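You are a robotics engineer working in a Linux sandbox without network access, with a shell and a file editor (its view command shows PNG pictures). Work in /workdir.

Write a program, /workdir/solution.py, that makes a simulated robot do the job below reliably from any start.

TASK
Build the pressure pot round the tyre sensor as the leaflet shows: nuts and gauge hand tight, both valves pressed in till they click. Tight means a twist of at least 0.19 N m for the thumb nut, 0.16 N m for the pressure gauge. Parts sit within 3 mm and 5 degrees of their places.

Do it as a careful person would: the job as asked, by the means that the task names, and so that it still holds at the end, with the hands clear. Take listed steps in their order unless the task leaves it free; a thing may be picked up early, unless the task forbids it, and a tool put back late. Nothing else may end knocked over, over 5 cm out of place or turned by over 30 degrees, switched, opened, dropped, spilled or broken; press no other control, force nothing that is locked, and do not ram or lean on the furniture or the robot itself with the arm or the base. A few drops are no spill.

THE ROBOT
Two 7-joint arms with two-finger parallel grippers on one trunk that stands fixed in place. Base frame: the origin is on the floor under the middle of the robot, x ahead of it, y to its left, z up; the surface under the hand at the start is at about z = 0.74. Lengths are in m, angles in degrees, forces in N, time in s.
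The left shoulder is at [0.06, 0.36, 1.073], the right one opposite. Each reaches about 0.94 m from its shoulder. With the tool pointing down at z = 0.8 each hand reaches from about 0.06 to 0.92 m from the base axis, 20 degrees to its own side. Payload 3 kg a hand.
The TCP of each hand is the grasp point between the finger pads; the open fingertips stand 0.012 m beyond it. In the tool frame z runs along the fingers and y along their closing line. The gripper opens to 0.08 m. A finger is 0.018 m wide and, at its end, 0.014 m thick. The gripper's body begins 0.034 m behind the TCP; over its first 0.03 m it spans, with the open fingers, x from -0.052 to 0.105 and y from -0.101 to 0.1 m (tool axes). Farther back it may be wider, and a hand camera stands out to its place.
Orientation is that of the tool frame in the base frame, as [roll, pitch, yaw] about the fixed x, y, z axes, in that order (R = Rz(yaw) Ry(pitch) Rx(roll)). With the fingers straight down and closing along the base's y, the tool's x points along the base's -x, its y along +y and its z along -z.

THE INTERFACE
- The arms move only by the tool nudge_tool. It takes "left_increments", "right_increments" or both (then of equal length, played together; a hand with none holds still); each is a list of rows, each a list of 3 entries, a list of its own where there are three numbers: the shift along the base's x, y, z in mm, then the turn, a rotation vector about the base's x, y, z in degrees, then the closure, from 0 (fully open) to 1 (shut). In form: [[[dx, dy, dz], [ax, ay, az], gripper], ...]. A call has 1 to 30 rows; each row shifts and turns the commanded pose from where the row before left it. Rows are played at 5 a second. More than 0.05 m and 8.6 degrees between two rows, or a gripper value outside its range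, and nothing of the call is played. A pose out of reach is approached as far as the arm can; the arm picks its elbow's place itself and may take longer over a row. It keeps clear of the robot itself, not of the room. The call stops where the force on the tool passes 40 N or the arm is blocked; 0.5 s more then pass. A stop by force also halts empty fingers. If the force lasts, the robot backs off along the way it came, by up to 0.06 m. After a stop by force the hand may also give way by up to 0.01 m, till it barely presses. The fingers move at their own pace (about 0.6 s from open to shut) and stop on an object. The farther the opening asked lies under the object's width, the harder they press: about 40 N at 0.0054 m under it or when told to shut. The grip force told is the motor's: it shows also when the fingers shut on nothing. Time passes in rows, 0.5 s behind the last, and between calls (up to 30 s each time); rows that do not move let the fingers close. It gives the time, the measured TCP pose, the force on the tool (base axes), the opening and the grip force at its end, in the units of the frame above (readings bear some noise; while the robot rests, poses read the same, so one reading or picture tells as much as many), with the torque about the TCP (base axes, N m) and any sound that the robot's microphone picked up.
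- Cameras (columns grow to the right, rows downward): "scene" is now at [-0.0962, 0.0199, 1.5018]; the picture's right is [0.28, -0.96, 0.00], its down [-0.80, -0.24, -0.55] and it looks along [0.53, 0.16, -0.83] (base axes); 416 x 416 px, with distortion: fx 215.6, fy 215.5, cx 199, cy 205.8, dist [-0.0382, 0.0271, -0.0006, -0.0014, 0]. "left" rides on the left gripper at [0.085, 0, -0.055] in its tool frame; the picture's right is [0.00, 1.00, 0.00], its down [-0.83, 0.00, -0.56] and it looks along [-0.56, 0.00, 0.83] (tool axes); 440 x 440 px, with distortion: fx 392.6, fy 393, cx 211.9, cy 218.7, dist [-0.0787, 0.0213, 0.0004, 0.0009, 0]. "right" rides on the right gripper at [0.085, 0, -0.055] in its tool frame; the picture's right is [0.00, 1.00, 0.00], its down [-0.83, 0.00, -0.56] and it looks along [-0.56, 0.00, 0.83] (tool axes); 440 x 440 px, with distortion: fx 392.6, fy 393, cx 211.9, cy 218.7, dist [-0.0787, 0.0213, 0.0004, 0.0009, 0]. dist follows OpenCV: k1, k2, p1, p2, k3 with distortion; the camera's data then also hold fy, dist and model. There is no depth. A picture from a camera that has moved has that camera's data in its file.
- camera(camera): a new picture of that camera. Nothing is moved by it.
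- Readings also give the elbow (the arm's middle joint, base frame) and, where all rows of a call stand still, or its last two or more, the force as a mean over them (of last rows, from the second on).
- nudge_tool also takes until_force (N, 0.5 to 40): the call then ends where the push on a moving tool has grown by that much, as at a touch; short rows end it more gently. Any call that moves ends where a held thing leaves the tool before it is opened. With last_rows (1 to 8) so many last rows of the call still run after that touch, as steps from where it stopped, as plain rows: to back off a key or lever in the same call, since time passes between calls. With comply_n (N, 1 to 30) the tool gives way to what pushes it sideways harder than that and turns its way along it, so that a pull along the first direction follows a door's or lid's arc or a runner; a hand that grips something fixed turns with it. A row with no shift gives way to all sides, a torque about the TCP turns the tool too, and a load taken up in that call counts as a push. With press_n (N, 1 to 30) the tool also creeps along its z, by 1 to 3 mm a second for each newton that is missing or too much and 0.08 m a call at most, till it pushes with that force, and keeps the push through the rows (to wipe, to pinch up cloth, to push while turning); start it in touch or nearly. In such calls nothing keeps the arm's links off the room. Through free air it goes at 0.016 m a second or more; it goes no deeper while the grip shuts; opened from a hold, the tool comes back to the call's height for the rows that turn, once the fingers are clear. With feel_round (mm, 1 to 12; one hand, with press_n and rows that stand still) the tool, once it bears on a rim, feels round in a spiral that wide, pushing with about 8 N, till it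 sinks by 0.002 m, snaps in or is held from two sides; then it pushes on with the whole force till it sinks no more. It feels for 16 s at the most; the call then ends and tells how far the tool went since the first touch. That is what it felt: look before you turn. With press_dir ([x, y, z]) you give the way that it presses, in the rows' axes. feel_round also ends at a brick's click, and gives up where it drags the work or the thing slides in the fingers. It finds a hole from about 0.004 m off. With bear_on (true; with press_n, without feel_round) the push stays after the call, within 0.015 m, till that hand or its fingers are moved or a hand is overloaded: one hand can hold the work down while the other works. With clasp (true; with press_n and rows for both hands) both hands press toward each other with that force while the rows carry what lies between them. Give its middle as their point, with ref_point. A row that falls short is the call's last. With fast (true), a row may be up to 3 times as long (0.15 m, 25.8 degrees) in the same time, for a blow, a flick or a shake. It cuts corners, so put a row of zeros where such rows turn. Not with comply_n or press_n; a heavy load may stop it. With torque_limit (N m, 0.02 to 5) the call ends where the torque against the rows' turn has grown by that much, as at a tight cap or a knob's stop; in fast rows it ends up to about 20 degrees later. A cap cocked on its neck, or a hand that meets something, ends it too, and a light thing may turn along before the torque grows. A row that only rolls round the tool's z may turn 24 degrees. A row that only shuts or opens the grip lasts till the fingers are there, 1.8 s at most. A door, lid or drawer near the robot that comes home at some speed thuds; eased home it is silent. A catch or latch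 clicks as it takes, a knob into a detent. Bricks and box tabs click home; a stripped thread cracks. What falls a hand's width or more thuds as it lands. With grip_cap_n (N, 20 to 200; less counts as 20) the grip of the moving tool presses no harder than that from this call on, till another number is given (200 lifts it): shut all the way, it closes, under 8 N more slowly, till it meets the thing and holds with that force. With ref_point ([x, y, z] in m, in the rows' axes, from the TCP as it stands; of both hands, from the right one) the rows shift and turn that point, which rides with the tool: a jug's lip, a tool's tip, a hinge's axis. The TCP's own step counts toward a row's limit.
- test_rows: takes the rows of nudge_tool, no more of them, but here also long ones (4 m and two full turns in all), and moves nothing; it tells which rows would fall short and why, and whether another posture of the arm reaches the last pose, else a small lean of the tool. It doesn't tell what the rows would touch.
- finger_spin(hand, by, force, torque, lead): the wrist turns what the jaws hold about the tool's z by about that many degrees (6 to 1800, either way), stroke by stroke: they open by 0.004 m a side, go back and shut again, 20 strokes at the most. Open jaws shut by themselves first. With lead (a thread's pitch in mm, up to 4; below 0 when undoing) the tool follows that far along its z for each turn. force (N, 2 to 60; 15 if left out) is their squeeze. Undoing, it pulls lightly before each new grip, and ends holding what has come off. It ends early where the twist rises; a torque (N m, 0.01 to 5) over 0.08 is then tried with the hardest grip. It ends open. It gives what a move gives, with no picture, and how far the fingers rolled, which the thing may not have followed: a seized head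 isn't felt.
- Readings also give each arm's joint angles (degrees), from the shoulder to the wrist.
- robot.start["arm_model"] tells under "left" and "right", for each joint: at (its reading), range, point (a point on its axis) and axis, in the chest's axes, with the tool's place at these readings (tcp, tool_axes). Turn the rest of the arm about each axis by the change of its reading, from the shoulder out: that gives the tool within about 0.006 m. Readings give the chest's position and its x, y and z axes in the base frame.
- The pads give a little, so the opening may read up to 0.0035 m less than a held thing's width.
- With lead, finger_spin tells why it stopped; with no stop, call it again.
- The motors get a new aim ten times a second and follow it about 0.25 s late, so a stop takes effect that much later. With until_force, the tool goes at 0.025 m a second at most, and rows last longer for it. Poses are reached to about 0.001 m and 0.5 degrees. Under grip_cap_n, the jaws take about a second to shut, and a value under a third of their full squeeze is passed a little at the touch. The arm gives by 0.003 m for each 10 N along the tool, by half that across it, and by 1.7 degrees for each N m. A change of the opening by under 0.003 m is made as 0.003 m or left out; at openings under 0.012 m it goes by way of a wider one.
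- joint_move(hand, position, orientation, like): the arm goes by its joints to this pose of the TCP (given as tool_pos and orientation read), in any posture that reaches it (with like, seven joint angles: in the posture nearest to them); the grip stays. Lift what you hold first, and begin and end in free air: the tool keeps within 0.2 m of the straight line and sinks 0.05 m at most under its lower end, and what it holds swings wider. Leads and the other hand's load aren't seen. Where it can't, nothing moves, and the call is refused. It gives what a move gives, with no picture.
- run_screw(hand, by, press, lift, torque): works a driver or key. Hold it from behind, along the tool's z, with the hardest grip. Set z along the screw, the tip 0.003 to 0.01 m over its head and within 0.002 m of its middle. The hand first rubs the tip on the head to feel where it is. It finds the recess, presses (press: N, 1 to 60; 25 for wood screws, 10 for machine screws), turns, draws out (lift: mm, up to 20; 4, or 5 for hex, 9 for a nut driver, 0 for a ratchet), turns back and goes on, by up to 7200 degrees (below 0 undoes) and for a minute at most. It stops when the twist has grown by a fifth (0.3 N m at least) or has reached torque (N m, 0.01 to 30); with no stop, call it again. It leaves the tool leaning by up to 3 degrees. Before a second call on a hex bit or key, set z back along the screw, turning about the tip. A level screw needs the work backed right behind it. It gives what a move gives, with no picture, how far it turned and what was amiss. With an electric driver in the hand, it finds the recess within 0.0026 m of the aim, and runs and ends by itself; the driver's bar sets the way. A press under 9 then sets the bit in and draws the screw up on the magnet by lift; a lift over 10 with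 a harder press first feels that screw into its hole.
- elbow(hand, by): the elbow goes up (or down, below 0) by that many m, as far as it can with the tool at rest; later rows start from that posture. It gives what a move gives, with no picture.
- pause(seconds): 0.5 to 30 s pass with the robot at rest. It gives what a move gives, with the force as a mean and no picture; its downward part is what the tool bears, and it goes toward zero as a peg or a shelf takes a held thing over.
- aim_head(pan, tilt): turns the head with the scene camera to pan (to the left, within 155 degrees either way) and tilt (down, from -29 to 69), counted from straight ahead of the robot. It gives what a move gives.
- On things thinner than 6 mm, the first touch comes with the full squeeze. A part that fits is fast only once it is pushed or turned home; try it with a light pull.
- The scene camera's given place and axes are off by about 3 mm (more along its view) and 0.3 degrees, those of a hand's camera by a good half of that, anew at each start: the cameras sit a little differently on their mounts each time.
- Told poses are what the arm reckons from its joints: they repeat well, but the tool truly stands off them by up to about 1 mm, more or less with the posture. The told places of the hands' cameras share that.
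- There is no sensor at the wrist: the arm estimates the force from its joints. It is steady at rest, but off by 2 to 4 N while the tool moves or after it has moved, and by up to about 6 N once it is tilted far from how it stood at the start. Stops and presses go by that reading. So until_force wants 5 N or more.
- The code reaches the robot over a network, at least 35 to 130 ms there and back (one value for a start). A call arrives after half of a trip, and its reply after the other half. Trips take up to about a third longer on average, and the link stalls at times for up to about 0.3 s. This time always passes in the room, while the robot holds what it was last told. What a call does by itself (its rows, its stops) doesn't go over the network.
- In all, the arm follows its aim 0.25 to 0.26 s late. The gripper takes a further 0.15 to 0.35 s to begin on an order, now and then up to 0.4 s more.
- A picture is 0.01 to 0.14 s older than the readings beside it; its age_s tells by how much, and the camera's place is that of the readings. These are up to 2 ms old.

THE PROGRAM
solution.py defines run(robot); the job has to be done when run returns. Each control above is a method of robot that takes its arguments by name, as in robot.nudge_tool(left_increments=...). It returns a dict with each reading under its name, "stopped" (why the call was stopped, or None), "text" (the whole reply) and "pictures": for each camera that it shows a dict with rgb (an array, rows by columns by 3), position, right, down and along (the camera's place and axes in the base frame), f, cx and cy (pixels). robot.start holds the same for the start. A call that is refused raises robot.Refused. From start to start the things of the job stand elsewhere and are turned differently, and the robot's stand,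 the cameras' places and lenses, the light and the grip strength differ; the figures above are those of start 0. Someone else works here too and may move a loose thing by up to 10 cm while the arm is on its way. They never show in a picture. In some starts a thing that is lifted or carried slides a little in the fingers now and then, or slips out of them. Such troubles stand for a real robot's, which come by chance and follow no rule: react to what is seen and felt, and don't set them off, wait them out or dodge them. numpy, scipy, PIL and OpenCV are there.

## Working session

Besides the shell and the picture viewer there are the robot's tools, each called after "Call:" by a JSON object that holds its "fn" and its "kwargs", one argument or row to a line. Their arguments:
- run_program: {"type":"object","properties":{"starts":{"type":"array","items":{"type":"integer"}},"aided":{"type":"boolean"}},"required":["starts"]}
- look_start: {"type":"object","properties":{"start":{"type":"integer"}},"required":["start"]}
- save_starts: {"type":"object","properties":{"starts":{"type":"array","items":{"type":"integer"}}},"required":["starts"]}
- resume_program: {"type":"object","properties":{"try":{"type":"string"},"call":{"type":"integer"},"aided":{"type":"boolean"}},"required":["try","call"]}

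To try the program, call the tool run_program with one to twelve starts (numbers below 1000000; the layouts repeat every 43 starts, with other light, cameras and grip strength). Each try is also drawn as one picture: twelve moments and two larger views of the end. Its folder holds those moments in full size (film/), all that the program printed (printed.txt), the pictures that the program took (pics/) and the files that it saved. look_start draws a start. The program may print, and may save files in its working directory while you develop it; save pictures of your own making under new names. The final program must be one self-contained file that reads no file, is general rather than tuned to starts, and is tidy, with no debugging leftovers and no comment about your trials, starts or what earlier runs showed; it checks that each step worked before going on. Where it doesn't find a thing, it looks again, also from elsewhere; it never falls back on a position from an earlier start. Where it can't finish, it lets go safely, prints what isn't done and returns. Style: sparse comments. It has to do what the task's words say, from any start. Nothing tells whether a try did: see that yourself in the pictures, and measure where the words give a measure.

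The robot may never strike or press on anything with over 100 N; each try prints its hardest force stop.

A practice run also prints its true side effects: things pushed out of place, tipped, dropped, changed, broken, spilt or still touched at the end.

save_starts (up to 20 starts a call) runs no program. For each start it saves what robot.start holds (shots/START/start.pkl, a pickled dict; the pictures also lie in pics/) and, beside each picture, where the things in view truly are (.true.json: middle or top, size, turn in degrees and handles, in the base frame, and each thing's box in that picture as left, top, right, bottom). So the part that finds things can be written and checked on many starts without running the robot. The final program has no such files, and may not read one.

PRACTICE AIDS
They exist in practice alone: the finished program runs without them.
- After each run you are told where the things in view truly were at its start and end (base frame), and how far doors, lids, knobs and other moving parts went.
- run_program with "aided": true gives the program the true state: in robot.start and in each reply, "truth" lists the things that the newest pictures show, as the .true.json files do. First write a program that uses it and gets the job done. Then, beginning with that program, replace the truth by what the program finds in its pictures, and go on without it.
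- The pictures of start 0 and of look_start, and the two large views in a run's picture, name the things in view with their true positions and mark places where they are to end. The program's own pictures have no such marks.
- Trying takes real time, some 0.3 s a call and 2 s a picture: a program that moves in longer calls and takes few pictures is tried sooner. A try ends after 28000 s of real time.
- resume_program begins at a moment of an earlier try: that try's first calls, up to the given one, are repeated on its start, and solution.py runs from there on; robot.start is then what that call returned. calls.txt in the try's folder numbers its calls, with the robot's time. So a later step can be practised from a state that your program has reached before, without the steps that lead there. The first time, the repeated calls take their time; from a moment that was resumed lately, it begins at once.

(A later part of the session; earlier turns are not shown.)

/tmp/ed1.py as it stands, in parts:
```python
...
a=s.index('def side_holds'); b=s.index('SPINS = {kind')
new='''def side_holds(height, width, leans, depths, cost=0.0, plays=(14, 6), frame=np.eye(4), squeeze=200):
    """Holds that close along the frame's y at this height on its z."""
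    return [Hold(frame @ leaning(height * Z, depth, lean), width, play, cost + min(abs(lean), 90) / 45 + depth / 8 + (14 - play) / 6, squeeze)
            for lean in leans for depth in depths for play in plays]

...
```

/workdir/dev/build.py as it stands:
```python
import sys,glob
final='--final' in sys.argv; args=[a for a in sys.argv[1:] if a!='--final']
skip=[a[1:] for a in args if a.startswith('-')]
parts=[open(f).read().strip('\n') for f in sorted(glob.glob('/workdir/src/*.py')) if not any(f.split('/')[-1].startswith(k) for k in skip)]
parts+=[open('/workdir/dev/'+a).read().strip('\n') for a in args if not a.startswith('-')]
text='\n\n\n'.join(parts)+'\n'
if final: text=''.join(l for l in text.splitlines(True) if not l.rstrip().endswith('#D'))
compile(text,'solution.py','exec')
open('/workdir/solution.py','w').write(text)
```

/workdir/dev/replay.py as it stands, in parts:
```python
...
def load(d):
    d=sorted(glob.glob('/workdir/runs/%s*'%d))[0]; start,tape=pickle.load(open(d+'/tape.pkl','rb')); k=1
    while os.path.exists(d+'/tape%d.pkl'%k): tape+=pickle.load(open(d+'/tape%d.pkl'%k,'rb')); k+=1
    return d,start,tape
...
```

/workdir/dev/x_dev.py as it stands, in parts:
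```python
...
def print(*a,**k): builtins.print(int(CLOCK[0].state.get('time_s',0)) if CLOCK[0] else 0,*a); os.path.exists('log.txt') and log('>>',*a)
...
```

```bash
cd /workdir; cat src/i_job.py src/j_run.py
```

```text
# The twists asked for, with a margin for what the wrist can feel, and the turn of each last stroke.
TIGHT = {"nut": 0.19, "gauge": 0.16}
TWIST_MARGINS = {"nut": 0.085, "gauge": 0.06}
STROKES = {"nut": 24, "gauge": 3}


class Fitter(Handler):
    """Brings parts to their seats on the base."""

    @property
    def fitted(self):
        return [thing for thing in self.world.things if thing.seat is not None]

    def move_base(self, T):
        self.base.T = T
        for thing in self.fitted:
            thing.T = T @ thing.seat

    def sight_base(self, views):
        """Correct the base's pose from these views; tells whether they bear it out."""
        lids = [thing for thing in self.fitted if thing.kind == "lid"]
        middle = pose(MIDDLES["base"])
        shape = placed(self.base.shape + [piece for lid in lids for piece in placed(lid.shape, lid.seat)], inv(middle))
        T, share = fit(views, shape, self.base.T @ middle, [2, 2, 0.4, 0.05, 0.05, 1], (4, 2, 1.2, 0.8),
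                       self.world.bodies([self.base, *lids]), 2.0)
        log("base", r1(share, 2), six(inv(self.base.T) @ T @ inv(middle)))  #D
        borne_out = share > (0.34 if gap(T[:3, 3], self.base.centre) < 2.5 else 0.45)
        if borne_out:
            self.move_base(T @ inv(middle))
        return borne_out

    def over(self, arm, seat, height):
        return shifted(self.base.T @ seat @ inv(arm.hold), height * Z)

    def height(self, arm, seat):
        """How far the held thing is over its seat."""
        return float((arm.tool @ arm.hold)[2, 3] - (self.base.T @ seat)[2, 3])

    def bring(self, thing, seat, entry, drop=0.0):
        """Fetch a thing and hold it lined up just over the height at which it meets the pot."""
        goal = shifted(self.base.T @ seat, drop * Z)
        arm = self.fetch(thing, goal)
        cost = self.rate_spins(arm, thing, goal, arm.grasp, arm.grasp.width + 6, 25)
        seat = seat @ pose(R=SPINS[thing.kind][cost.argmin()])
        if thing.kind in ("nut", "gauge"):
            seat = seat @ pose(R=turn(Z, 280 - arm.chain.roll_room(arm.easiest(self.over(arm, seat, entry)))[0]))
        if thing.kind == "lid":
            T = self.over(arm, seat, entry + 50)
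            aside = shifted(T, -70 * T[:3, 0])
            if np.isfinite(self.strain(arm, aside[None])[0]):
                self.travel(arm, aside)
                self.survey_grip(arm, True)
        self.travel(arm, self.over(arm, seat, entry + 10))
        self.survey_grip(arm, thing.kind != "lid")
        arm.line(self.over(arm, seat, entry + 3))
        self.survey_grip(arm, thing.kind != "lid")
        arm.trim(self.over(arm, seat, entry + 3))
        return arm, seat

    def survey_grip(self, arm, with_base):
        view = arm.picture()
        self.study_grip(arm, view)
        view.covers = view.covers + [(arm.held.shape, view.tool @ arm.hold)]
        if with_base and not self.sight_base([view]):
            raise Trouble("the base is not where it was")
        snap(f"{self.step:02d}_{int(self.link.state['time_s'])}", view, [self.base.body, *[t.body for t in self.fitted], (arm.held.shape, view.tool @ arm.hold)])  #D

    def lower(self, arm, seat, height, force=7, stride=1.5):
        """Lower the held thing straight down to this height or a touch; gives the height that it got to."""
        arm.guarded(shifted(arm.aim, (height - self.height(arm, seat)) * Z), force, stride)
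        log("lower", bool(self.link.state["stopped"]), r1(apply(inv(self.base.T @ seat), (arm.tool @ arm.hold)[:3, 3])), r1(arm.reading("force")))  #D
        return self.height(arm, seat)

    def slide_on(self, arm, seat, entry, height):
        """Get the held thing past its entry and down to this height over its seat."""
        for attempt in range(3):
            if attempt:
                arm.feel_in()
            if self.lower(arm, seat, height) < (entry + height) / 2:
                return
        raise Trouble(f"the {arm.held.kind} does not go in")

    def let_go(self, arm, seat):
        thing = arm.held
        thing.seat = seat
        self.release(arm, arm.grasp.width + 7)
        thing.T = self.base.T @ seat

    def inspect(self, thing):
        """Look how a fitted thing lies; gives its pose against its seat."""
        views = self.two_views(thing)
        self.sight_base(views)
        due, covers = self.base.T @ thing.seat, self.world.bodies([thing])
        starts = [shifted(due, lift * Z) for lift in (0, 4, 8)] + ([ears_turned(views, due)] if thing.kind == "lid" else [])
        found = [refit(thing.kind, T, views, [1.5, 1.5, 2, 2, 2, 2], covers, (4, 3, 2, 1.2, 0.8)) for T in starts]
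        thing.T, share = max(found, key=lambda fitted: fitted[1])
        log("inspect", r1(share, 2), six(inv(due) @ thing.T), versus(thing))  #D
        snap(f"{self.step:02d}_in", views[0], [thing.body, *covers])  #D
        if share < LEAST_EDGES[thing.kind]:
            seat, thing.seat = thing.seat, None
            self.measure(thing)
            thing.seat = seat
        return inv(due) @ thing.T

    def check_seat(self, thing, seat):
        """Make sure that a thing sits in its place; one that only stands proud is pressed down."""
        off = self.inspect(thing)
        if thing.kind in ("seal", "tube", "lid") and np.linalg.norm(off[:2, 3]) < 4 and 1.8 < off[2, 3] < 16:
            self.tamp(thing)
            off = self.inspect(thing)
        turned = max(angle(off[:3, 2], Z), abs(wrap(yaw_of(off[:3, 0]), 360 / len(SPINS[thing.kind]))) * (thing.kind in ("sensor", "lid")))
        if thing.kind == "washer" and np.linalg.norm(off[:2, 3]) < 3.5 and off[2, 3] > -4:
            off, turned = np.eye(4), 0
        if np.linalg.norm(off[:2, 3]) > 2.8 or abs(off[2, 3]) > 2.2 or turned > 4:
            thing.seat, thing.upset = None, True
            raise Trouble(f"the {thing.kind} does not sit in its place")
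        thing.seat = thing.seat @ off

    def tamp(self, thing):
        """Press on a round thing where it stands highest."""
        top, radius = (LID_PLATE, 45) if thing.kind == "lid" else (SEAL_HEIGHT if thing.kind == "seal" else TUBE_HEIGHT, 52)
        points = apply(thing.T, [radius * heading(a) + top * Z for a in range(0, 360, 15)])
        level = max(apply(self.base.T @ thing.seat, top * Z)[2] - 1, BOARD_Z + DISC_TOP + 1)
        arm, T = self.fingertip_pose(points[np.argsort(-points[:, 2])[:7]], 0 * Z, self.fitted[2:])
        self.travel(arm, shifted(T, 25 * Z))
        arm.grip(0)
        arm.line(shifted(T, 5 * Z))
        arm.guarded(shifted(T, (level + TIP - T[2, 3]) * Z), 9, 1.5)
        arm.line(shifted(T, 30 * Z), 8)
        arm.grip(80)


class Builder(Fitter):
    """The steps of the leaflet."""

    step = 0

    def put_valve(self, valve, seat):
        arm, seat = self.bring(valve, seat, SOCKET_TOP - seat[2, 3])
        width = 2.5 if self.lower(arm, seat, 3) > 9.5 else 1.5
        for enough in (4.6 if valve.kind == "safety valve" else 6.5, 8):
            arm.feel_in(width, 13)
            log("depth", r1(self.height(arm, seat)))  #D
            if self.height(arm, seat) < -3:
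                break
            if self.height(arm, seat) < enough:
                return self.let_go(arm, seat)
            width += 1
        raise Trouble(f"the {valve.kind} does not go into its socket")

    def press_home(self, valve, seat):
        """Push a valve that stands in its socket with shut fingers, bringing it upright on the way."""
        length = 2 * MIDDLES[valve.kind]
        top = apply(valve.T, length)
        arm, T = self.fingertip_pose([top], -2 * Z, [valve])
        self.travel(arm, shifted(T, 25 * Z))
        view = arm.picture()
        self.sight_base([view])
        T = shifted(T, apply(valve.T, length) - top)
        pivot = pose(2 * Z)
        stance, share = fit([view], placed(valve.shape, inv(pivot)), shifted(valve.T, 5.5 * Z) @ pivot, [0.3, 0.3, 0.8, 4, 4, 0],
                            (6, 4, 2, 1.2, 0.8), [self.base.body], 2)
        lean = (apply(stance @ inv(pivot), length) - apply(valve.T, length)) * [1, 1, 0]
        log("lean", r1(share, 2), r1(lean), six(inv(valve.T) @ stance @ inv(pivot)))  #D
        snap(f"{self.step:02d}_lean", view, [self.base.body, (valve.shape, stance @ inv(pivot))])  #D
        if share < 0.35:
            valve.seat = None
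            raise Gone(f"the {valve.kind} does not stand in its socket")
        arm.grip(0)
        arm.line(shifted(T, lean + 12 * Z))
        arm.trim(shifted(T, lean + 12 * Z))
        heard, slack = len(self.link.sounds), arm.reading("force")[2]
        arm.guarded(shifted(arm.aim, -14 * Z), 6, 1.5)
        log("touch", r1((arm.tool - T)[:3, 3]), r1(arm.reading("force")))  #D
        arm.play(between(arm.aim, shifted(arm.aim, -3 * Z), 1))
        sways = [1.8 * heading(a) for a in range(0, 720, 120)]
        aside = np.zeros(3)
        for _ in range(20):
            push = arm.reading("force")[2] - slack
            if push > 29:
                if not sways:
                    break
                aside = sways.pop()
            drift = (T[:3, 3] + aside - arm.tool[:3, 3]) * [1, 1, 0]
            reply = arm.play(between(arm.aim, shifted(arm.aim, np.clip(0.8 * drift, -2, 2) - np.clip((32 - push) / 3, 0, 2.5) * Z), 1.2))
            if reply["stopped"] or self.link.sounds[heard:] or arm.tool[2, 3] < T[2, 3] - 4:
                break
        log("push", _, r1(push), len(sways), r1((arm.tool - T)[:3, 3]), r1(arm.reading("force")))  #D
        proud = arm.tool[2, 3] - T[2, 3]
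        arm.line(shifted(T, 30 * Z), 8)
        arm.grip(80)
        if not (abs(proud) < 2 or self.link.sounds[heard:] and abs(proud) < 3.5):
            valve.seat = seat if -3.5 < proud < 9 else None
            raise Trouble(f"the {valve.kind} did not click")

    def put_sensor(self, sensor, seat):
        arm, seat = self.bring(sensor, seat, 7, 0.5)
        self.slide_on(arm, seat, 6, 0.8)
        self.let_go(arm, seat)

    def put_ring(self, ring, seat):
        entry = ROD_TOP - seat[2, 3]
        drop = DISC_TOP - PLATE_TOP - 1 if seat[2, 3] < PLATE_TOP + 1 else 0.3
        arm, seat = self.bring(ring, seat, entry, drop)
        near = max(drop, DISC_TOP - seat[2, 3]) + 4
        self.lower(arm, seat, near, 7, 4)
        self.survey_grip(arm, True)
        arm.trim(self.over(arm, seat, near))
        self.lower(arm, seat, drop - 3)
        self.let_go(arm, seat)

    def put_on_rods(self, thing, seat):
        entry = ROD_TOP - seat[2, 3]
        arm, seat = self.bring(thing, seat, entry, 2 if thing.kind == "lid" else 6)
        self.slide_on(arm, seat, entry, -1 if thing.kind == "lid" else max(2, TIP + 1 - arm.hold[2, 3]))
        self.let_go(arm, seat)

    def screw_on(self, thing, seat):
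        self.run_down(self.start_thread(thing, seat), thing)

    def check_thread(self, thing, seat):
        """Make sure that a nut or the gauge is on its thread and all the way down."""
        for attempt in range(2):
            if attempt:
                self.run_down(self.regrip(thing), thing)
            off = self.inspect(thing)
            if np.linalg.norm(off[:2, 3]) > 3 or angle(off[:3, 2], Z) > 8:
                thing.seat = None
                raise Trouble(f"the {thing.kind} is not on its thread")
            thing.seat = shifted(thing.seat, off[2, 3] * Z)
            thing.T = self.base.T @ thing.seat
            if thing.seat[2, 3] < seat[2, 3] + 2.5:
                return
        raise Trouble(f"the {thing.kind} does not come down on its seat")

    def start_thread(self, thing, seat):
        """Set a nut or the gauge on its thread and give it its first turn."""
        entry = (ROD_TOP if thing.kind == "nut" else LID_LEVEL + LID_TOP) - seat[2, 3]
        arm, seat = self.bring(thing, seat, entry)
        if self.lower(arm, seat, 2) > entry - (4 if thing.kind == "nut" else 0.5):
            arm.feel_in(2.5, 5)
        for _ in range(4):
            if arm.chain.roll_room(arm.joints)[0] < 80:
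                break
            if arm.play([arm.aim @ pose(R=turn(Z, 21 * k)) for k in (1, 2, 3)], press_n=5)["stopped"]:
                break
            log("roll", r1(apply(inv(self.base.T @ seat), (arm.tool @ arm.hold)[:3, 3])), r1(arm.reading("force")), r1(arm.opening))  #D
        for _ in range(2):
            before = self.height(arm, seat)
            if not arm.guarded(shifted(arm.aim, 6 * Z), 6, 1.5):
                raise Trouble(f"the {thing.kind} does not take to its thread")
            after = self.height(arm, seat)
            log("pull", r1(before), r1(after), r1(arm.reading("force")))  #D
            arm.play([arm.aim], press_n=2)
            if after < min(before + 2.5, entry - 2):
                break
        thing.seat, thing.T, arm.held = seat, self.base.T @ seat, None
        self.world.things.append(thing)
        return arm

    def regrip(self, thing):
        """Bring open fingers round a thing that is on its thread."""
        plan = min((self.plan_take(arm, thing, thing.T, HOLDS[thing.kind][0]) for arm in self.arms),
                   key=lambda plan: plan.cost + gap(plan.arm.aim[:3, 3], thing.centre) / 300)
        if not np.isfinite(plan.cost):
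            raise Unreachable(f"there is no way to turn the {thing.kind}")
        arm, tool = plan.arm, pose(R=plan.spin) @ plan.hold.tool
        self.travel(arm, ahead(thing.T @ tool, -STANDOFF / 2))
        self.sight_base([arm.picture()])
        arm.grip(plan.hold.gape)
        if arm.guarded(thing.T @ tool, 9):
            self.release(arm, plan.hold.gape)
            raise Trouble(f"the fingers met something on the way to the {thing.kind}")
        arm.trim(thing.T @ tool, 0.5, 2)
        return arm

    def run_down(self, arm, thing):
        """Turn the thing between the fingers until it meets its seat."""
        for _ in range(4):
            reply = self.link.call("finger_spin", hand=arm.name, by=1800, lead=1.0, force=30, torque=TIGHT[thing.kind] + 0.05)
            arm.aim, arm.closure = arm.tool, 1 - arm.opening / 80
            log("spin", r1(apply(inv(thing.T), arm.tool[:3, 3])), r1(arm.reading("force")), news(reply))  #D
            if reply["stopped"]:
                break
        self.release(arm, min(arm.opening + 4, 80))
        if "torque" not in (reply["stopped"] or ""):
            raise Trouble(f"the {thing.kind} does not run down to a stop: {reply['stopped']}")

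    def tighten(self, thing, seat):
        """Turn on with the hardest grip; the twist on the thing is what the wrist's reading loses as the jaws open."""
        arm, kind, twists = self.regrip(thing), thing.kind, []
        gape = HOLDS[kind][0].gape - 6
        while len(twists) < 8 and max(twists, default=0) < TIGHT[kind] + TWIST_MARGINS[kind]:
            if arm.chain.roll_room(arm.joints)[0] < 50:
                arm.follow([arm.aim @ pose(R=turn(Z, -20 * k)) for k in range(1, 7)])
            arm.grip(0, grip_cap_n=200)
            if not HOLDS[kind][0].fits(arm.opening):
                break
            rolled = [arm.aim @ pose(R=turn(Z, STROKES[kind] * min(k, 6) / 6)) for k in range(1, 9)]
            arm.play(rolled)
            held = arm.reading("torque")[2]
            arm.grip(gape)
            twists.append(held - arm.reading("torque")[2])
            log("wring", r1(twists[-1], 3), r1(held, 3), r1(arm.reading("force")), versus(thing))  #D
        self.release(arm, gape)
        if max(twists, default=0) < TIGHT[kind] + TWIST_MARGINS[kind] / 3:
            self.check_thread(thing, seat)
            raise Trouble(f"the {kind} has not come tight")
        print(f"{kind}: tightened with {max(twists):.2f} N m")

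    def steps(self):
        """Each part in turn with its place on the base, how it is put there and how that is finished and checked."""
        top, screwing = LID_LEVEL + LID_PLATE, (self.check_thread, self.tighten)
        return [*[(kind, place - VALVE_STEM * Z, self.put_valve, self.press_home) for kind, place in SOCKETS.items()],
                ("sensor", (-6, 0, DISC_TOP), self.put_sensor, self.check_seat),
                ("seal", PLATE_TOP * Z, self.put_ring, self.check_seat),
                ("tube", (PLATE_TOP + SEAL_HEIGHT) * Z, self.put_ring, self.check_seat),
                ("seal", (LID_LEVEL - SEAL_HEIGHT) * Z, self.put_ring, self.check_seat),
                ("lid", LID_LEVEL * Z, self.put_on_rods, self.check_seat),
                *[("washer", rod + top * Z, self.put_on_rods, self.check_seat) for rod in RODS],
                *[("nut", rod + (top + WASHER_HEIGHT) * Z, self.screw_on, finish) for finish in screwing for rod in RODS],
                *[("gauge", (LID_LEVEL + LID_TOP - GAUGE_STEM) * Z, self.screw_on, finish) for finish in screwing]]

    def build(self):
        for kind, place, put, finish in self.steps()[self.step:]:
            log("STEP", self.step, kind)  #D
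            keep(self, "step")  #D
            there = [thing for thing in self.fitted if thing.kind == kind and np.linalg.norm(thing.seat[:3, 3] - place) < 20]
            self.see_through(there[0] if there else self.loose(kind), pose(place), put, finish)
            self.step += 1

    def withdraw(self):
        """Put down whatever is held and take the hands away."""
        for arm in self.arms:
            with contextlib.suppress(Trouble):
                arm.aim = arm.tool
                self.lift_clear(arm)
                if arm.held:
                    self.put_away(arm)
        for arm in self.arms:
            with contextlib.suppress(Trouble):
                self.park(arm)

    def see_through(self, thing, seat, put, finish):
        for attempt in range(8):
            try:
                if attempt:
                    self.recover(thing, seat)
                if thing.seat is None:
                    put(thing, seat)
                return finish(thing, seat)
            except Trouble as trouble:
                print(f"{thing.kind}: {trouble}")
                log("TROUBLE", where(trouble))  #D
        raise Trouble(f"the {thing.kind} could not be fitted")

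    def recover(self, thing, seat):
        """Get the hands clear and find out how things stand; what was lost right over its seat is first sought there."""
        lost = False
        for arm in self.arms:
            arm.aim, arm.mishaps, held = arm.tool, arm.mishaps + 1, arm.held
            if held and not arm.grasp.fits(arm.opening):
                self.release(arm, min(arm.opening + 8, 80))
            with contextlib.suppress(Unreachable):
                self.lift_clear(arm)
            lost |= held is not arm.held
        thing.upset |= lost
        if lost and gap(thing.T[:3, 3], (self.base.T @ seat)[:3, 3]) < 4:
            thing.seat, thing.T = seat, self.base.T @ seat
        elif lost:
            thing.T = resting(thing.kind, np.eye(3), thing.centre, self.world)
            self.find_again(thing)
        self.check_base()

    def lift_clear(self, arm):
        """Raise a hand over the rods; it lets go of a thing that the pot holds on to."""
        start, centre = arm.aim, apply(arm.aim @ arm.hold, MIDDLES[arm.held.kind]) if arm.held else None
        rise = BOARD_Z + ROD_TOP + 30 - min(start[2, 3], (start @ arm.hold)[2, 3] if arm.held else np.inf)
        if rise > 0 and arm.held and gap(centre, self.base.centre) < 110:
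            if arm.guarded(shifted(start, rise * Z), 10):
                arm.play(between(arm.aim, start, 4))
                self.release(arm, arm.grasp.width + 7)
        elif rise > 0:
            arm.line(shifted(start, rise * Z), 8)

    def check_base(self):
        arm = next((arm for arm in self.arms if arm.held), None)
        if not self.sight_base(self.two_views(self.base, arm)):
            self.find_pot(arm)

    def find_pot(self, arm):
        """Go after a base that has been moved, taking it and all that is on it for one thing."""
        base, bare, parts = self.base, self.base.shape, self.fitted
        SHAPES["base"] = base.shape = bare + [piece for part in parts for piece in placed(part.shape, part.seat)]
        self.world.things = [thing for thing in self.world.things if thing not in parts]
        try:
            self.measure(base, arm)
        finally:
            SHAPES["base"] = base.shape = bare
            self.world.things += parts
            self.move_base(base.T)
def run(robot):
    job = Builder(robot)
    begin(job)  #D
    try:
        job.survey()
        job.measure(job.loose("base"))
        job.build()
        epilogue(job)  #D
    except Trouble as trouble:
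        print(f"Stopped: {trouble}.")
    finally:
        job.withdraw()
        left = [kind + (" (tightening)" if finish == job.tighten else "") for kind, _, _, finish in job.steps()[job.step:]]
        print("Not done: " + ", ".join(left) + "." if left else "The pot is built.")
```

Call:
{"fn": "run_program", "kwargs": {
  "starts": [99,110,150,104]
}}

```text
start 99: the program ran to its end; ended at 1585 s after 641 calls; force stops 1, the hardest at 40 N; side effects: none; picture: runs/045_start99/film.png
truly, at the start (base frame, m): pot base middle [0.512, 0.032, 0.804], turned -95.0 degrees; sealed tyre sensor middle [0.509, 0.25, 0.764], turned 35.0 degrees; rubber seal middle [0.7, 0.37, 0.761], turned -90.0 degrees; pot tube middle [0.66, 0.208, 0.778], turned 102.0 degrees; rubber seal middle [0.55, 0.37, 0.761], turned -90.0 degrees; pot lid middle [0.703, -0.15, 0.773], turned -90.0 degrees; thick washer middle [0.58, -0.11, 0.76], turned -90.0 degrees; thick washer middle [0.58, -0.165, 0.76], turned -90.0 degrees; thick washer middle [0.58, -0.22, 0.76], turned -90.0 degrees; thumb nut middle [0.765, -0.02, 0.758], turned 108.0 degrees; thumb nut middle [0.603, -0.373, 0.752], turned -176.0 degrees; thumb nut middle [0.528, -0.369, 0.75], turned 159.0 degrees; pressure gauge middle [0.71, -0.29, 0.776], turned -90.0 degrees; filler valve middle [0.667, -0.008, 0.76], turned -101.0 degrees; safety valve middle [0.509, -0.316, 0.76], turned -169.0 degrees; beige parts board middle [0.615, 0.04, 0.753], turned -90.0 degrees
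truly, at the end (base frame, m): pot base middle [0.512, 0.032, 0.804], turned -96.0 degrees; sealed tyre sensor middle [0.533, 0.03, 0.79], turned -96.0 degrees; rubber seal middle [0.521, 0.03, 0.829], turned 151.0 degrees; pot tube middle [0.521, 0.031, 0.799], turned 61.0 degrees; rubber seal middle [0.521, 0.031, 0.769], turned 85.0 degrees; pot lid middle [0.519, 0.039, 0.846], turned 24.0 degrees; thumb nut middle [0.496, 0.087, 0.85], turned -54.0 degrees; thumb nut middle [0.486, -0.018, 0.85], turned 70.0 degrees; pressure gauge middle [0.522, 0.032, 0.87], turned 93.0 degrees; filler valve middle [0.449, 0.094, 0.793], turned 157.0 degrees; safety valve middle [0.438, -0.015, 0.788], turned -160.0 degrees
1395 nut: tightened with 0.42 N m
1413 nut: tightened with 0.39 N m
1443 nut: tightened with 0.42 N m
1580 gauge: tightened with 0.26 N m
1584 The pot is built.

start 110: the program ran to its end; ended at 1615 s after 663 calls; force stops 0; side effects: none; picture: runs/045_start110/film.png
truly, at the start (base frame, m): pot base middle [0.492, 0.162, 0.804], turned 79.0 degrees; sealed tyre sensor middle [0.509, 0.336, 0.764], turned -90.0 degrees; rubber seal middle [0.655, 0.481, 0.761], turned -90.0 degrees; pot tube middle [0.651, 0.336, 0.778], turned -90.0 degrees; rubber seal middle [0.505, 0.481, 0.761], turned -90.0 degrees; pot lid middle [0.66, -0.039, 0.773], turned -90.0 degrees; thick washer middle [0.537, 0.001, 0.76], turned -90.0 degrees; thick washer middle [0.537, -0.054, 0.76], turned -90.0 degrees; thick washer middle [0.537, -0.109, 0.76], turned -90.0 degrees; thumb nut middle [0.662, 0.175, 0.758], turned -130.0 degrees; thumb nut middle [0.491, -0.259, 0.75], turned 33.0 degrees; pressure gauge middle [0.668, -0.179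, 0.776], turned -90.0 degrees; filler valve middle [0.464, -0.165, 0.76], turned 159.0 degrees; safety valve middle [0.427, -0.228, 0.76], turned -109.0 degrees; beige parts board middle [0.571, 0.151, 0.753], turned -90.0 degrees; pressure pot leaflet middle [0.88, 0.149, 0.873], turned -82.0 degrees
truly, at the end (base frame, m): pot base middle [0.49, 0.162, 0.804], turned 78.0 degrees; rubber seal middle [0.482, 0.164, 0.829], turned -67.0 degrees; pot tube middle [0.481, 0.164, 0.799], turned 102.0 degrees; rubber seal middle [0.481, 0.163, 0.769], turned -108.0 degrees; pot lid middle [0.474, 0.165, 0.846], turned 78.0 degrees; thick washer middle [0.523, 0.21, 0.841], turned -25.0 degrees; thumb nut middle [0.522, 0.209, 0.85], turned -53.0 degrees; thumb nut middle [0.5, 0.106, 0.85], turned 10.0 degrees; thumb nut middle [0.422, 0.177, 0.85], turned -30.0 degrees; pressure gauge middle [0.482, 0.163, 0.87], turned -16.0 degrees; safety valve middle [0.569, 0.201, 0.788], turned -46.0 degrees
1422 nut: tightened with 0.39 N m
1446 nut: tightened with 0.36 N m
1461 nut: tightened with 0.38 N m
1612 gauge: tightened with 0.27 N m
1614 The pot is built.

start 150: the program ran to its end; ended at 1674 s after 706 calls; force stops 0; side effects: none; picture: runs/045_start150/film.png
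truly, at the start (base frame, m): pot base middle [0.453, 0.047, 0.804], turned -89.0 degrees; sealed tyre sensor middle [0.313, 0.209, 0.764], turned 29.0 degrees; rubber seal middle [0.545, 0.378, 0.761], turned -89.0 degrees; pot tube middle [0.577, 0.233, 0.778], turned -93.0 degrees; rubber seal middle [0.395, 0.376, 0.761], turned -89.0 degrees; pot lid middle [0.553, -0.142, 0.773], turned -89.0 degrees; thumb nut middle [0.337, 0.061, 0.758], turned 79.0 degrees; thumb nut middle [0.365, -0.293, 0.758], turned -90.0 degrees; pressure gauge middle [0.561, -0.282, 0.776], turned -89.0 degrees; filler valve middle [0.409, -0.311, 0.76], turned 169.0 degrees; safety valve middle [0.293, 0.012, 0.757], turned -176.0 degrees; pressure pot leaflet middle [0.753, 0.024, 0.873], turned -90.0 degrees; beige parts board middle [0.463, 0.047, 0.753], turned -89.0 degrees
truly, at the end (base frame, m): pot base middle [0.453, 0.045, 0.804], turned -90.0 degrees; pot tube middle [0.463, 0.045, 0.799], turned 26.0 degrees; rubber seal middle [0.462, 0.045, 0.769], turned -145.0 degrees; pot lid middle [0.469, 0.045, 0.846], turned -90.0 degrees; thumb nut middle [0.432, -0.008, 0.85], turned -119.0 degrees; thumb nut middle [0.432, 0.098, 0.85], turned 101.0 degrees; pressure gauge middle [0.461, 0.045, 0.87], turned -5.0 degrees
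365 sensor: the right hand did not get there: None
1499 nut: tightened with 0.37 N m
1516 nut: tightened with 0.38 N m
1532 nut: tightened with 0.46 N m
1668 gauge: tightened with 0.27 N m
1674 The pot is built.

start 104: the program ran to its end; ended at 1614 s after 686 calls; force stops 0; side effects: none; picture: runs/045_start104/film.png
truly, at the start (base frame, m): pot base middle [0.655, 0.055, 0.804], turned -89.0 degrees; sealed tyre sensor middle [0.494, 0.038, 0.763], turned -29.0 degrees; rubber seal middle [0.745, 0.386, 0.761], turned -89.0 degrees; pot tube middle [0.541, 0.227, 0.778], turned -148.0 degrees; rubber seal middle [0.595, 0.384, 0.761], turned -89.0 degrees; pot lid middle [0.754, -0.134, 0.773], turned -89.0 degrees; thick washer middle [0.631, -0.096, 0.76], turned -89.0 degrees; thick washer middle [0.631, -0.151, 0.76], turned -89.0 degrees; thick washer middle [0.632, -0.206, 0.76], turned -89.0 degrees; thumb nut middle [0.792, 0.117, 0.758], turned -156.0 degrees; thumb nut middle [0.778, -0.005, 0.758], turned -174.0 degrees; thumb nut middle [0.631, -0.355, 0.75], turned 11.0 degrees; pressure gauge middle [0.763, -0.274, 0.776], turned -89.0 degrees; filler valve middle [0.508, -0.292, 0.76], turned 95.0 degrees; safety valve middle [0.48, -0.034, 0.759], turned 155.0 degrees; beige parts board middle [0.664, 0.055, 0.753], turned -89.0 degrees
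truly, at the end (base frame, m): pot base middle [0.652, 0.055, 0.804], turned -89.0 degrees; sealed tyre sensor middle [0.674, 0.056, 0.79], turned -89.0 degrees; rubber seal middle [0.662, 0.056, 0.769], turned -107.0 degrees; pot tube middle [0.662, 0.056, 0.799], turned 105.0 degrees; rubber seal middle [0.663, 0.055, 0.829], turned -154.0 degrees; pot lid middle [0.658, 0.063, 0.846], turned 31.0 degrees; thick washer middle [0.63, 0.108, 0.841], turned -143.0 degrees; thick washer middle [0.722, 0.057, 0.841], turned 91.0 degrees; thick washer middle [0.632, 0.002, 0.841], turned 95.0 degrees; thumb nut middle [0.723, 0.056, 0.85], turned -11.0 degrees; thumb nut middle [0.631, 0.108, 0.85], turned -168.0 degrees; thumb nut middle [0.632, 0.002, 0.85], turned -100.0 degrees; pressure gauge middle [0.662, 0.056, 0.87], turned -167.0 degrees; filler valve middle [0.583, 0.109, 0.793], turned -37.0 degrees; safety valve middle [0.585, -0.001, 0.788], turned -58.0 degrees
1419 nut: tightened with 0.35 N m
1445 nut: tightened with 0.44 N m
1462 nut: tightened with 0.30 N m
1609 gauge: tightened with 0.29 N m
1613 The pot is built.
```

```bash
cd /workdir/runs; for s in 99 110 150 104; do echo "=== $s"; grep -E "TROUBLE|>>|search|heard|depth|short|wring|restage|drag" 045_start$s/log.txt | cut -c1-170; done; grep -n -i "force" 045_start99/calls.txt | grep -i stop | head
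```

```text
=== 99
  66 restage inf 10.3 [491.4, -311.5, 757.5, 9.6, 84.3, -10.6]
 173 depth 2.2
 193 heard snap
 257 depth 4.7
 275 heard snap
 560 short [-2.2, 1.0, -3.3, -0.1, -0.0, -0.0] None
 602 short [-3.5, -0.8, 0.7, 0.1, 0.0, 0.3] None
1121 restage inf 7.7 [601.8, -365.2, 752.2, 66.5, 72.0, -65.6]
1386 wring 0.01 -0.02 [-1.6, 1.7, 0.9] 
1391 wring 0.42 0.32 [-0.5, -0.4, 0.4] 
1395 >> nut: tightened with 0.42 N m
1409 wring 0.39 0.33 [-1.7, -0.3, 1.1] 
1413 >> nut: tightened with 0.39 N m
1429 wring 0.23 0.05 [-1.2, 0.4, -0.1] 
1434 wring -0.09 -0.13 [-1.7, 0.5, 0.8] 
1439 wring 0.42 0.24 [-0.4, 0.7, 0.6] 
1443 >> nut: tightened with 0.42 N m
1576 wring 0.26 0.13 [-0.5, -0.4, 1.8] 
1580 >> gauge: tightened with 0.26 N m
1584 >> The pot is built.
=== 110
  64 restage 9.7 9.0 [436.9, -245.0, 756.2, -83.4, 51.2, 92.1]
 151 depth 4.7
 168 depth 1.2
 171 short [-3.3, -3.9, 1.7, 0.3, -0.1, 0.6] None
 190 heard snap
 207 restage 21.1 7.3 [472.5, -142.7, 758.6, 86.2, 57.0, -85.7]
 313 depth 5.6
 337 heard snap
 668 short [-2.8, 1.1, 2.2, 0.4, 0.3, -0.0] None
1151 restage inf 8.3 [400.4, -18.9, 751.1, -123.5, 2.0, 129.0]
1417 wring 0.39 0.36 [0.8, -2.4, -1.1] 
1422 >> nut: tightened with 0.39 N m
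1431 wring 0.23 0.07 [-0.4, -2.2, -0.6] 
1436 wring 0.2 0.06 [-0.3, -0.9, 0.6] 
1441 wring 0.36 0.36 [-0.4, -1.4, -0.3] 
1446 >> nut: tightened with 0.36 N m
1457 wring 0.38 0.26 [0.5, -0.8, -0.4] 
1461 >> nut: tightened with 0.38 N m
1607 wring 0.27 0.11 [-0.5, -1.7, 0.9] 
1612 >> gauge: tightened with 0.27 N m
1614 >> The pot is built.
=== 150
  61 restage inf 11.0 [308.0, 8.9, 765.8, -148.6, 18.7, 86.1]
 168 depth 3.5
 188 heard snap
 221 search 0 [(0.85, [499.9, -316.9, 756.2, -4.2, -73.8, 0.0])]
 228 restage inf 12.2 [501.3, -317.7, 759.5, -125.2, 4.8, 124.9]
 334 depth 5.0
 356 heard snap
 363 short [4.1, 3.5, 2.3, -0.2, -1.3, 1.5] None
 364 short [3.9, 3.1, 1.8, -0.1, -1.4, 1.5] None
 365 short [3.9, 3.1, 1.8, -0.1, -1.4, 1.5] None
 365 >> sensor: the right hand did not get there: None
 365 TROUBLE follow < make_for < travel < look < two_views
 367 short [-11.4, 0.7, 17.5, -0.0, 0.1, -0.0] None
 768 restage inf 6.5 [364.8, -293.5, 750.0, 0.5, -1.2, -0.0]
1017 restage inf 7.1 [457.4, -63.0, 749.8, 0.2, -1.7, -0.1]
1490 wring -0.01 -0.05 [0.0, -0.3, 0.0] 
1495 wring 0.37 0.35 [0.7, 1.1, 0.4] 
1499 >> nut: tightened with 0.37 N m
1512 wring 0.38 0.42 [-1.5, 0.6, 0.7] 
1516 >> nut: tightened with 0.38 N m
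1528 wring 0.46 0.39 [-0.1, 0.6, 1.6] 
1532 >> nut: tightened with 0.46 N m
1664 wring 0.27 0.14 [0.2, -0.1, 1.8] 
1668 >> gauge: tightened with 0.27 N m
1674 >> The pot is built.
=== 104
  59 restage inf 20.0 [479.6, -32.9, 777.0, 23.1, 177.5, -0.2]
 157 depth 2.0
 160 short [-3.8, -1.9, 0.7, -1.0, 0.0, 0.4] None
 188 heard snap
 205 restage inf 10.1 [484.1, -295.2, 759.5, -5.1, 90.3, 5.1]
 239 short [2.2, -2.9, -1.7, 0.0, -0.1, -0.1] None
 311 depth 5.8
 331 heard snap
 502 short [0.1, -2.3, 3.0, -0.3, -0.3, -0.2] None
 554 short [-3.2, -0.4, -1.5, -0.4, 0.3, 0.2] None
 573 short [-2.8, 2.0, 1.3, -0.0, -0.0, -0.1] None
 943 restage inf 8.2 [777.9, -4.5, 750.7, -1.8, -0.1, -0.4]
 968 short [-1.3, -0.5, 3.3, 0.1, -0.1, -0.2] None
1410 wring 0.13 0.24 [0.1, 0.8, 0.1] 
1415 wring 0.35 0.54 [1.7, 0.7, -0.1] 
1419 >> nut: tightened with 0.35 N m
1430 wring 0.26 0.36 [1.1, 1.0, -1.4] 
1436 wring 0.11 0.15 [2.1, 0.8, 0.5] 
1441 wring 0.44 0.76 [0.4, 0.5, -0.5] 
1445 >> nut: tightened with 0.44 N m
1458 wring 0.3 0.45 [1.4, 0.4, 0.4] 
1462 >> nut: tightened with 0.30 N m
1605 wring 0.29 0.31 [-0.5, 0.9, 0.4] 
1609 >> gauge: tightened with 0.29 N m
1613 >> The pot is built.
```

```bash
cd /workdir/dev; export PYTHONPATH=.:$PYTHONPATH; cat tp.py; cat > /tmp/fs.py <<'E'
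import pickle,glob,sys
run=sys.argv[1]
d='/workdir/runs/'+run
start,tape=pickle.load(open(d+'/tape.pkl','rb'))
for f in sorted(glob.glob(d+'/tape?.pkl')): tape+=pickle.load(open(f,'rb'))
for i,(n,k,r) in enumerate(tape):
    if isinstance(r,dict) and r.get('stopped') and ('40' in r['stopped'] or 'force' in r['stopped']) and 'until_force' not in k: print(i,r['time_s'],n,{a:b for a,b in k.items() if 'incr' not in a},r['stopped'][:250])
    elif isinstance(r,dict) and max(abs(x) for x in list(r.get('left_force',[0]))+list(r.get('right_force',[0])))>25: print(i,r['time_s'],n,r['left_force'],r['right_force'],r['stopped'])
E
python3 /tmp/fs.py 045_start99; python3 tp.py 045_start150 356 375
```

```text
"tp.py RUN t0 t1: the calls between two times"
import sys
from replay import *
d,start,tape=load(sys.argv[1]); t=0
K=('time_s','left_','right_','left j','right j','chest','head pan')
for n,k,r in tape:
    if isinstance(r,str): print(t,n,'REFUSED',r[:200]); continue
    t=r.get('time_s',t)
    if float(sys.argv[2])<=t<=float(sys.argv[3]):
        h='left' if 'left_increments' in k or k.get('hand')=='left' or k.get('camera')=='left' else 'right'; rows=k.get(h+'_increments')
        o={a:b for a,b in k.items() if 'incr' not in a}
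        if n=='camera': print(t,n,h); continue
        print(t,n[:6],h[0],rows and (len(rows),np.round(np.sum([x[0] for x in rows],0),1).tolist(),np.round(np.sum([x[1] for x in rows],0)).tolist(),round(80-80*rows[-1][2],1)),o or '',np.round(np.array(r[h+'_tool_pos'])*1e3,1).tolist(),'F',r[h+'_force'],'Tz',r[h+'_torque'][2],'w',round(r[h+'_grip_width']*1e3,1),r[h+'_grasp_force'],' | '.join(l[:260] for l in r['text'].split('\n') if not l.startswith(K) and not l.startswith('stops so')))
412 705.8 nudge_tool {'grip_cap_n': 200} stopped in row 1 (right hand): the force on the tool passed its limit at 40 N (the readings are from after the stop); the commanded pose is now the measured one
356.8 nudge_ r (3, [-0.4, -0.4, -2.5], [-0.0, -0.0, -0.0], 0.0)  [385.1, 99.8, 828.5] F [1.9, -1.1, 16.9] Tz 0.03 w 0.0 24.2 heard: snap
358.3 nudge_ r (5, [0.2, 1.2, 34.0], [-0.0, -0.0, 0.0], 0.0)  [384.0, 99.4, 857.1] F [-0.4, -0.3, 0.5] Tz -0.13 w 0.0 24.4 
359.9 nudge_ r (1, [0.0, 0.0, 0.0], [0.0, 0.0, 0.0], 80.0)  [384.1, 99.3, 857.0] F [-0.3, -0.3, 0.5] Tz -0.15 w 80.0 0.0 
361.8 elbow r None {'hand': 'right', 'by': 0.0711944282092013} [384.2, 99.4, 856.7] F [0.5, -0.1, -0.2] Tz 0.05 w 80.0 0.1 
363.5 nudge_ r (6, [-102.6, 92.8, -5.0], [-9.0, -34.0, 28.0], 80.0)  [286.3, 188.7, 852.1] F [0.0, -0.2, 1.5] Tz 0.02 w 80.0 0.1 right hand out of reach, approached as far as the arm can: row 6 (row 6: the arm would meet the other arm; short by 0.006 m and 2.0 degrees)
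364.5 nudge_ r (2, [-4.7, 3.5, -0.4], [-1.0, -1.0, 1.0], 80.0)  [285.8, 189.1, 852.4] F [-0.5, -0.3, 1.3] Tz -0.01 w 80.0 0.0 
365.5 nudge_ r (2, [-4.2, 3.1, -0.7], [-1.0, -1.0, 1.0], 80.0)  [285.8, 189.1, 852.4] F [-0.5, -0.1, 1.3] Tz -0.04 w 80.0 0.2 
367.5 nudge_ r (5, [0.0, 0.0, 34.6], [0.0, -0.0, 0.0], 80.0)  [285.6, 188.7, 866.1] F [-0.6, 0.8, -0.1] Tz -0.12 w 80.0 0.2 right hand out of reach, approached as far as the arm can: row 3 (row 3: the arm would meet the other arm; short by 0.007 m and 0.0 degrees)
369.6 nudge_ r (6, [138.7, -142.7, 66.1], [-1.0, -1.0, 1.0], 80.0)  [424.1, 46.1, 932.5] F [-1.8, 0.8, 2.3] Tz -0.01 w 80.0 0.0 
369.6 camera right
371.5 nudge_ r (5, [107.4, 0.0, -10.5], [-0.0, 39.0, -0.0], 80.0)  [531.9, 45.7, 921.4] F [-0.8, 0.1, 0.5] Tz 0.02 w 80.0 0.0 
371.5 camera right
374.8 nudge_ r (9, [-244.9, 126.6, -70.0], [11.0, -39.0, 28.0], 80.0)  [287.6, 172.8, 851.9] F [-0.5, 0.9, 1.1] Tz -0.04 w 80.0 0.0 
374.8 camera right
```

```bash
cd /workdir/dev; export PYTHONPATH=.:$PYTHONPATH; python3 tp.py 045_start99 688 722 | cut -c1-330; awk '$1>=670 && $1<=730' ../runs/045_start99/log.txt
```

```text
696.7 nudge_ r (24, [1.6, -15.8, -23.3], [16.0, 46.0, -187.0], 80.0)  [529.5, -389.4, 799.5] F [-2.1, 0.2, 0.5] Tz -0.21 w 80.0 0.1 
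696.7 camera right
698.6 nudge_ r (1, [0.0, 0.0, 0.0], [0.0, 0.0, 0.0], 31.2)  [529.4, -389.4, 799.2] F [-2.4, -0.2, 0.3] Tz -0.17 w 31.2 0.1 
699.4 nudge_ r (1, [-0.5, 3.5, -8.1], [-0.0, -1.0, -0.0], 31.2)  [528.8, -386.1, 791.6] F [-1.7, 0.2, 0.8] Tz -0.12 w 31.2 0.0 
701.8 nudge_ r (9, [-0.1, 12.4, -30.6], [0.0, -0.0, -0.0], 31.2) {'until_force': 9} [528.2, -372.9, 760.3] F [-1.3, -0.2, 1.8] Tz -0.19 w 31.2 0.1 
703.1 nudge_ r (4, [-0.0, 1.5, -3.7], [0.0, 0.0, 0.0], 31.2) {'until_force': 9} [528.4, -372.5, 758.8] F [-3.0, -0.1, 6.8] Tz -0.1 w 31.5 0.9 
703.9 nudge_ r (1, [0.0, -0.2, -0.6], [-0.0, -0.0, -0.0], 31.2)  [528.4, -372.6, 758.8] F [-2.8, 0.1, 6.7] Tz -0.11 w 31.5 0.7 
704.6 nudge_ r (1, [0.0, -0.1, -0.6], [-0.0, 0.0, 0.0], 31.2)  [528.5, -372.6, 758.7] F [-3.3, 0.1, 9.8] Tz -0.09 w 31.5 1.4 
705.8 nudge_ r (1, [0.0, 0.0, 0.0], [-0.0, 0.0, 0.0], 0.0) {'grip_cap_n': 200} [528.4, -373.7, 758.5] F [-2.2, -0.5, 1.0] Tz -0.18 w 24.8 35.6 stopped in row 1 (right hand): the force on the tool passed its limit at 40 N (the readings are from after the stop); the commanded pose is now the measured one
707.2 nudge_ r (4, [0.0, 0.0, 30.0], [0.0, -0.0, -0.0], 0.0)  [528.8, -373.6, 788.4] F [-1.6, 0.2, -0.1] Tz -0.09 w 24.8 35.7 
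714.0 nudge_ r (30, [37.0, 273.6, 111.5], [-14.0, -52.0, 202.0], 0.0)  [565.5, -100.6, 899.7] F [-0.8, -0.7, -0.6] Tz -0.09 w 24.8 36.0 
717.1 nudge_ r (13, [17.1, 126.3, -16.5], [-6.0, -5.0, 96.0], 0.0)  [581.7, 25.6, 882.8] F [-1.5, 0.3, 0.9] Tz -0.18 w 24.8 35.8 
717.1 camera right
718.6 nudge_ r (1, [1.0, 0.4, -7.8], [-1.0, 1.0, 0.0], 0.0)  [583.2, 25.5, 874.9] F [-1.6, -1.1, 1.4] Tz -0.07 w 24.8 35.2 
718.6 camera right
720.1 nudge_ r (1, [-0.0, 0.4, 0.5], [-0.0, 0.0, -0.0], 0.0)  [582.9, 26.6, 876.0] F [-1.5, 0.7, 1.0] Tz -0.13 w 24.8 36.1 
720.9 nudge_ r (1, [0.2, -0.4, -0.3], [0.0, 0.0, 0.0], 0.0)  [583.0, 26.0, 876.2] F [-1.2, 0.9, 1.4] Tz -0.12 w 24.8 35.8 
721.6 nudge_ r (1, [0.1, 0.1, -0.4], [0.0, 0.0, 0.0], 0.0)  [582.9, 26.1, 875.1] F [-0.7, 1.1, 0.8] Tz -0.07 w 24.8 36.5 
 671 lower False [-0.2, -0.4, 5.0] [-0.4, -0.5, 0.4]
 681 base 0.59 [0.0, -0.2, -0.5, -0.1, 0.1, -0.0]
 681 inspect 0.69 [-1.2, -0.3, 0.2, -0.2, 0.7, -0.0] 
 681 STEP 10 nut
 687 measure nut 0.85 0.54 [528.2, -366.8, 742.9, 22.1, 0.2, 3.0]
 687 versus 
 696 confirm 0.92 1.2 0.54
 707 fetched right 4.1 open 24.8 [0.0, 0.0, 17.0, 0.0, 180.0, 0.0]
 717 grip 0.44 [-0.1, 0.0, -0.9, 0.5, 1.3, -0.0] 24.8
 717 base 0.57 [1.1, 0.3, 0.0, 0.1, -0.1, 0.2]
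 718 grip 0.45 [0.3, -0.0, -0.2, 0.2, 0.2, -0.0] 24.8
 718 base 0.54 [-0.0, -0.2, 0.1, 0.0, -0.0, -0.0]
 724 lower True [0.4, -0.1, 7.5] [-1.1, 0.2, 2.2]
 726 roll [0.7, 0.8, 6.9] [-5.9, -1.8, 3.7] 24.5
 727 roll [1.7, 0.9, 6.9] [-4.8, -2.2, 4.4] 24.5
 728 roll [0.6, 0.2, 6.9] [-5.0, -1.4, 5.1] 23.5
 730 roll [1.1, 0.7, 6.4] [-7.0, -1.7, 5.3] 23.5
```

```bash
cd /workdir; cp -r src /tmp/src_1330; python3 dev/build.py --final; wc -l solution.py; grep -nE "\b(log|keep|snap|begin|epilogue|where|news|versus|six|r1|open|pickle|truth)\(" solution.py | grep -v "np\.\(log\|where\)"; grep -n "#" solution.py; cat > /tmp/lint.py <<'E'
import ast,builtins,collections,re
src=open('/workdir/solution.py').read(); tree=ast.parse(src)
words=collections.Counter(re.findall(r'[A-Za-z_]\w*',src))
top=set()
for n in tree.body:
    if isinstance(n,(ast.FunctionDef,ast.ClassDef)): top.add(n.name)
    elif isinstance(n,ast.Assign):
        for t in n.targets: top|={x.id for x in ast.walk(t) if isinstance(x,ast.Name)}
    elif isinstance(n,(ast.Import,ast.ImportFrom)): top|={(a.asname or a.name) for a in n.names}
print('unused top',[t for t in top if words[t]<2])
for n in ast.walk(tree):
    if isinstance(n,ast.ClassDef):
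        for m in n.body:
            if isinstance(m,ast.FunctionDef) and words[m.name]<2: print('unused method',n.name,m.name)
def funcs(node):
    for n in ast.iter_child_nodes(node):
        if isinstance(n,ast.FunctionDef): yield n
        elif isinstance(n,ast.ClassDef): yield from funcs(n)
for f in funcs(tree):
    st={x.id for x in ast.walk(f) if isinstance(x,ast.Name) and isinstance(x.ctx,ast.Store)}
    args={a.arg for x in ast.walk(f) if isinstance(x,ast.arguments) for a in x.args+x.kwonlyargs+[y for y in (x.vararg,x.kwarg) if y]}
    inner={x.name for x in ast.walk(f) if isinstance(x,ast.FunctionDef)}|{x.name for x in ast.walk(f) if isinstance(x,ast.ExceptHandler) and x.name}
    ld={x.id for x in ast.walk(f) if isinstance(x,ast.Name) and isinstance(x.ctx,ast.Load)}
    un=(st|args)-ld-{'_','self'}
    if un: print('unused local',f.name,un)
    undef=ld-st-args-inner-top-set(dir(builtins))
    if undef: print('UNDEFINED',f.name,undef)
attrs=collections.Counter((x.attr,type(x.ctx).__name__) for x in ast.walk(tree) if isinstance(x,ast.Attribute))
print('attrs never read',[a for (a,c) in attrs if c=='Store' and (a,'Load') not in attrs])
print('max line',max(map(len,src.split('\n'))),sum(len(l)>140 for l in src.split('\n')))
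print('triple blank',len(re.findall(r'\n\n\n\n',src)))
E
python3 /tmp/lint.py; awk 'length>140{print FILENAME":"FNR": "length}' src/*.py
```

```text
2216 solution.py
11:# Lengths are in mm, angles in degrees, poses are 4 x 4 matrices in the base frame.
279:# The board's frame lies on its top face, x away from the robot.
289:# The leaflet's frame lies on the table at the middle of its front foot.
601:# The attitudes in which a thing may be found after a fall.
605:# How each kind shows from above: its main colour in a ring of these radii, this high over the board.
1300:# The parts in the order in which they are told apart, and how many there are.
1498:# Holds that only serve to put a thing down again in a better way.
1819:# The twists asked for, with a margin for what the wrist can feel, and the turn of each last stroke.
unused top []
unused local lines {'eye'}
unused local lines {'eye'}
unused local postures {'keys'}
unused local check_seat {'seat'}
attrs never read ['uv']
max line 163 9
triple blank 0
src/b_models.py:10: 147
src/d_detect.py:131: 150
src/d_detect.py:218: 147
src/f_plan.py:223: 142
src/h_handle.py:19: 142
src/h_handle.py:25: 151
src/h_handle.py:59: 155
src/h_handle.py:69: 163
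src/h_handle.py:72: 148
src/i_job.py:66: 165
src/i_job.py:71: 150
```

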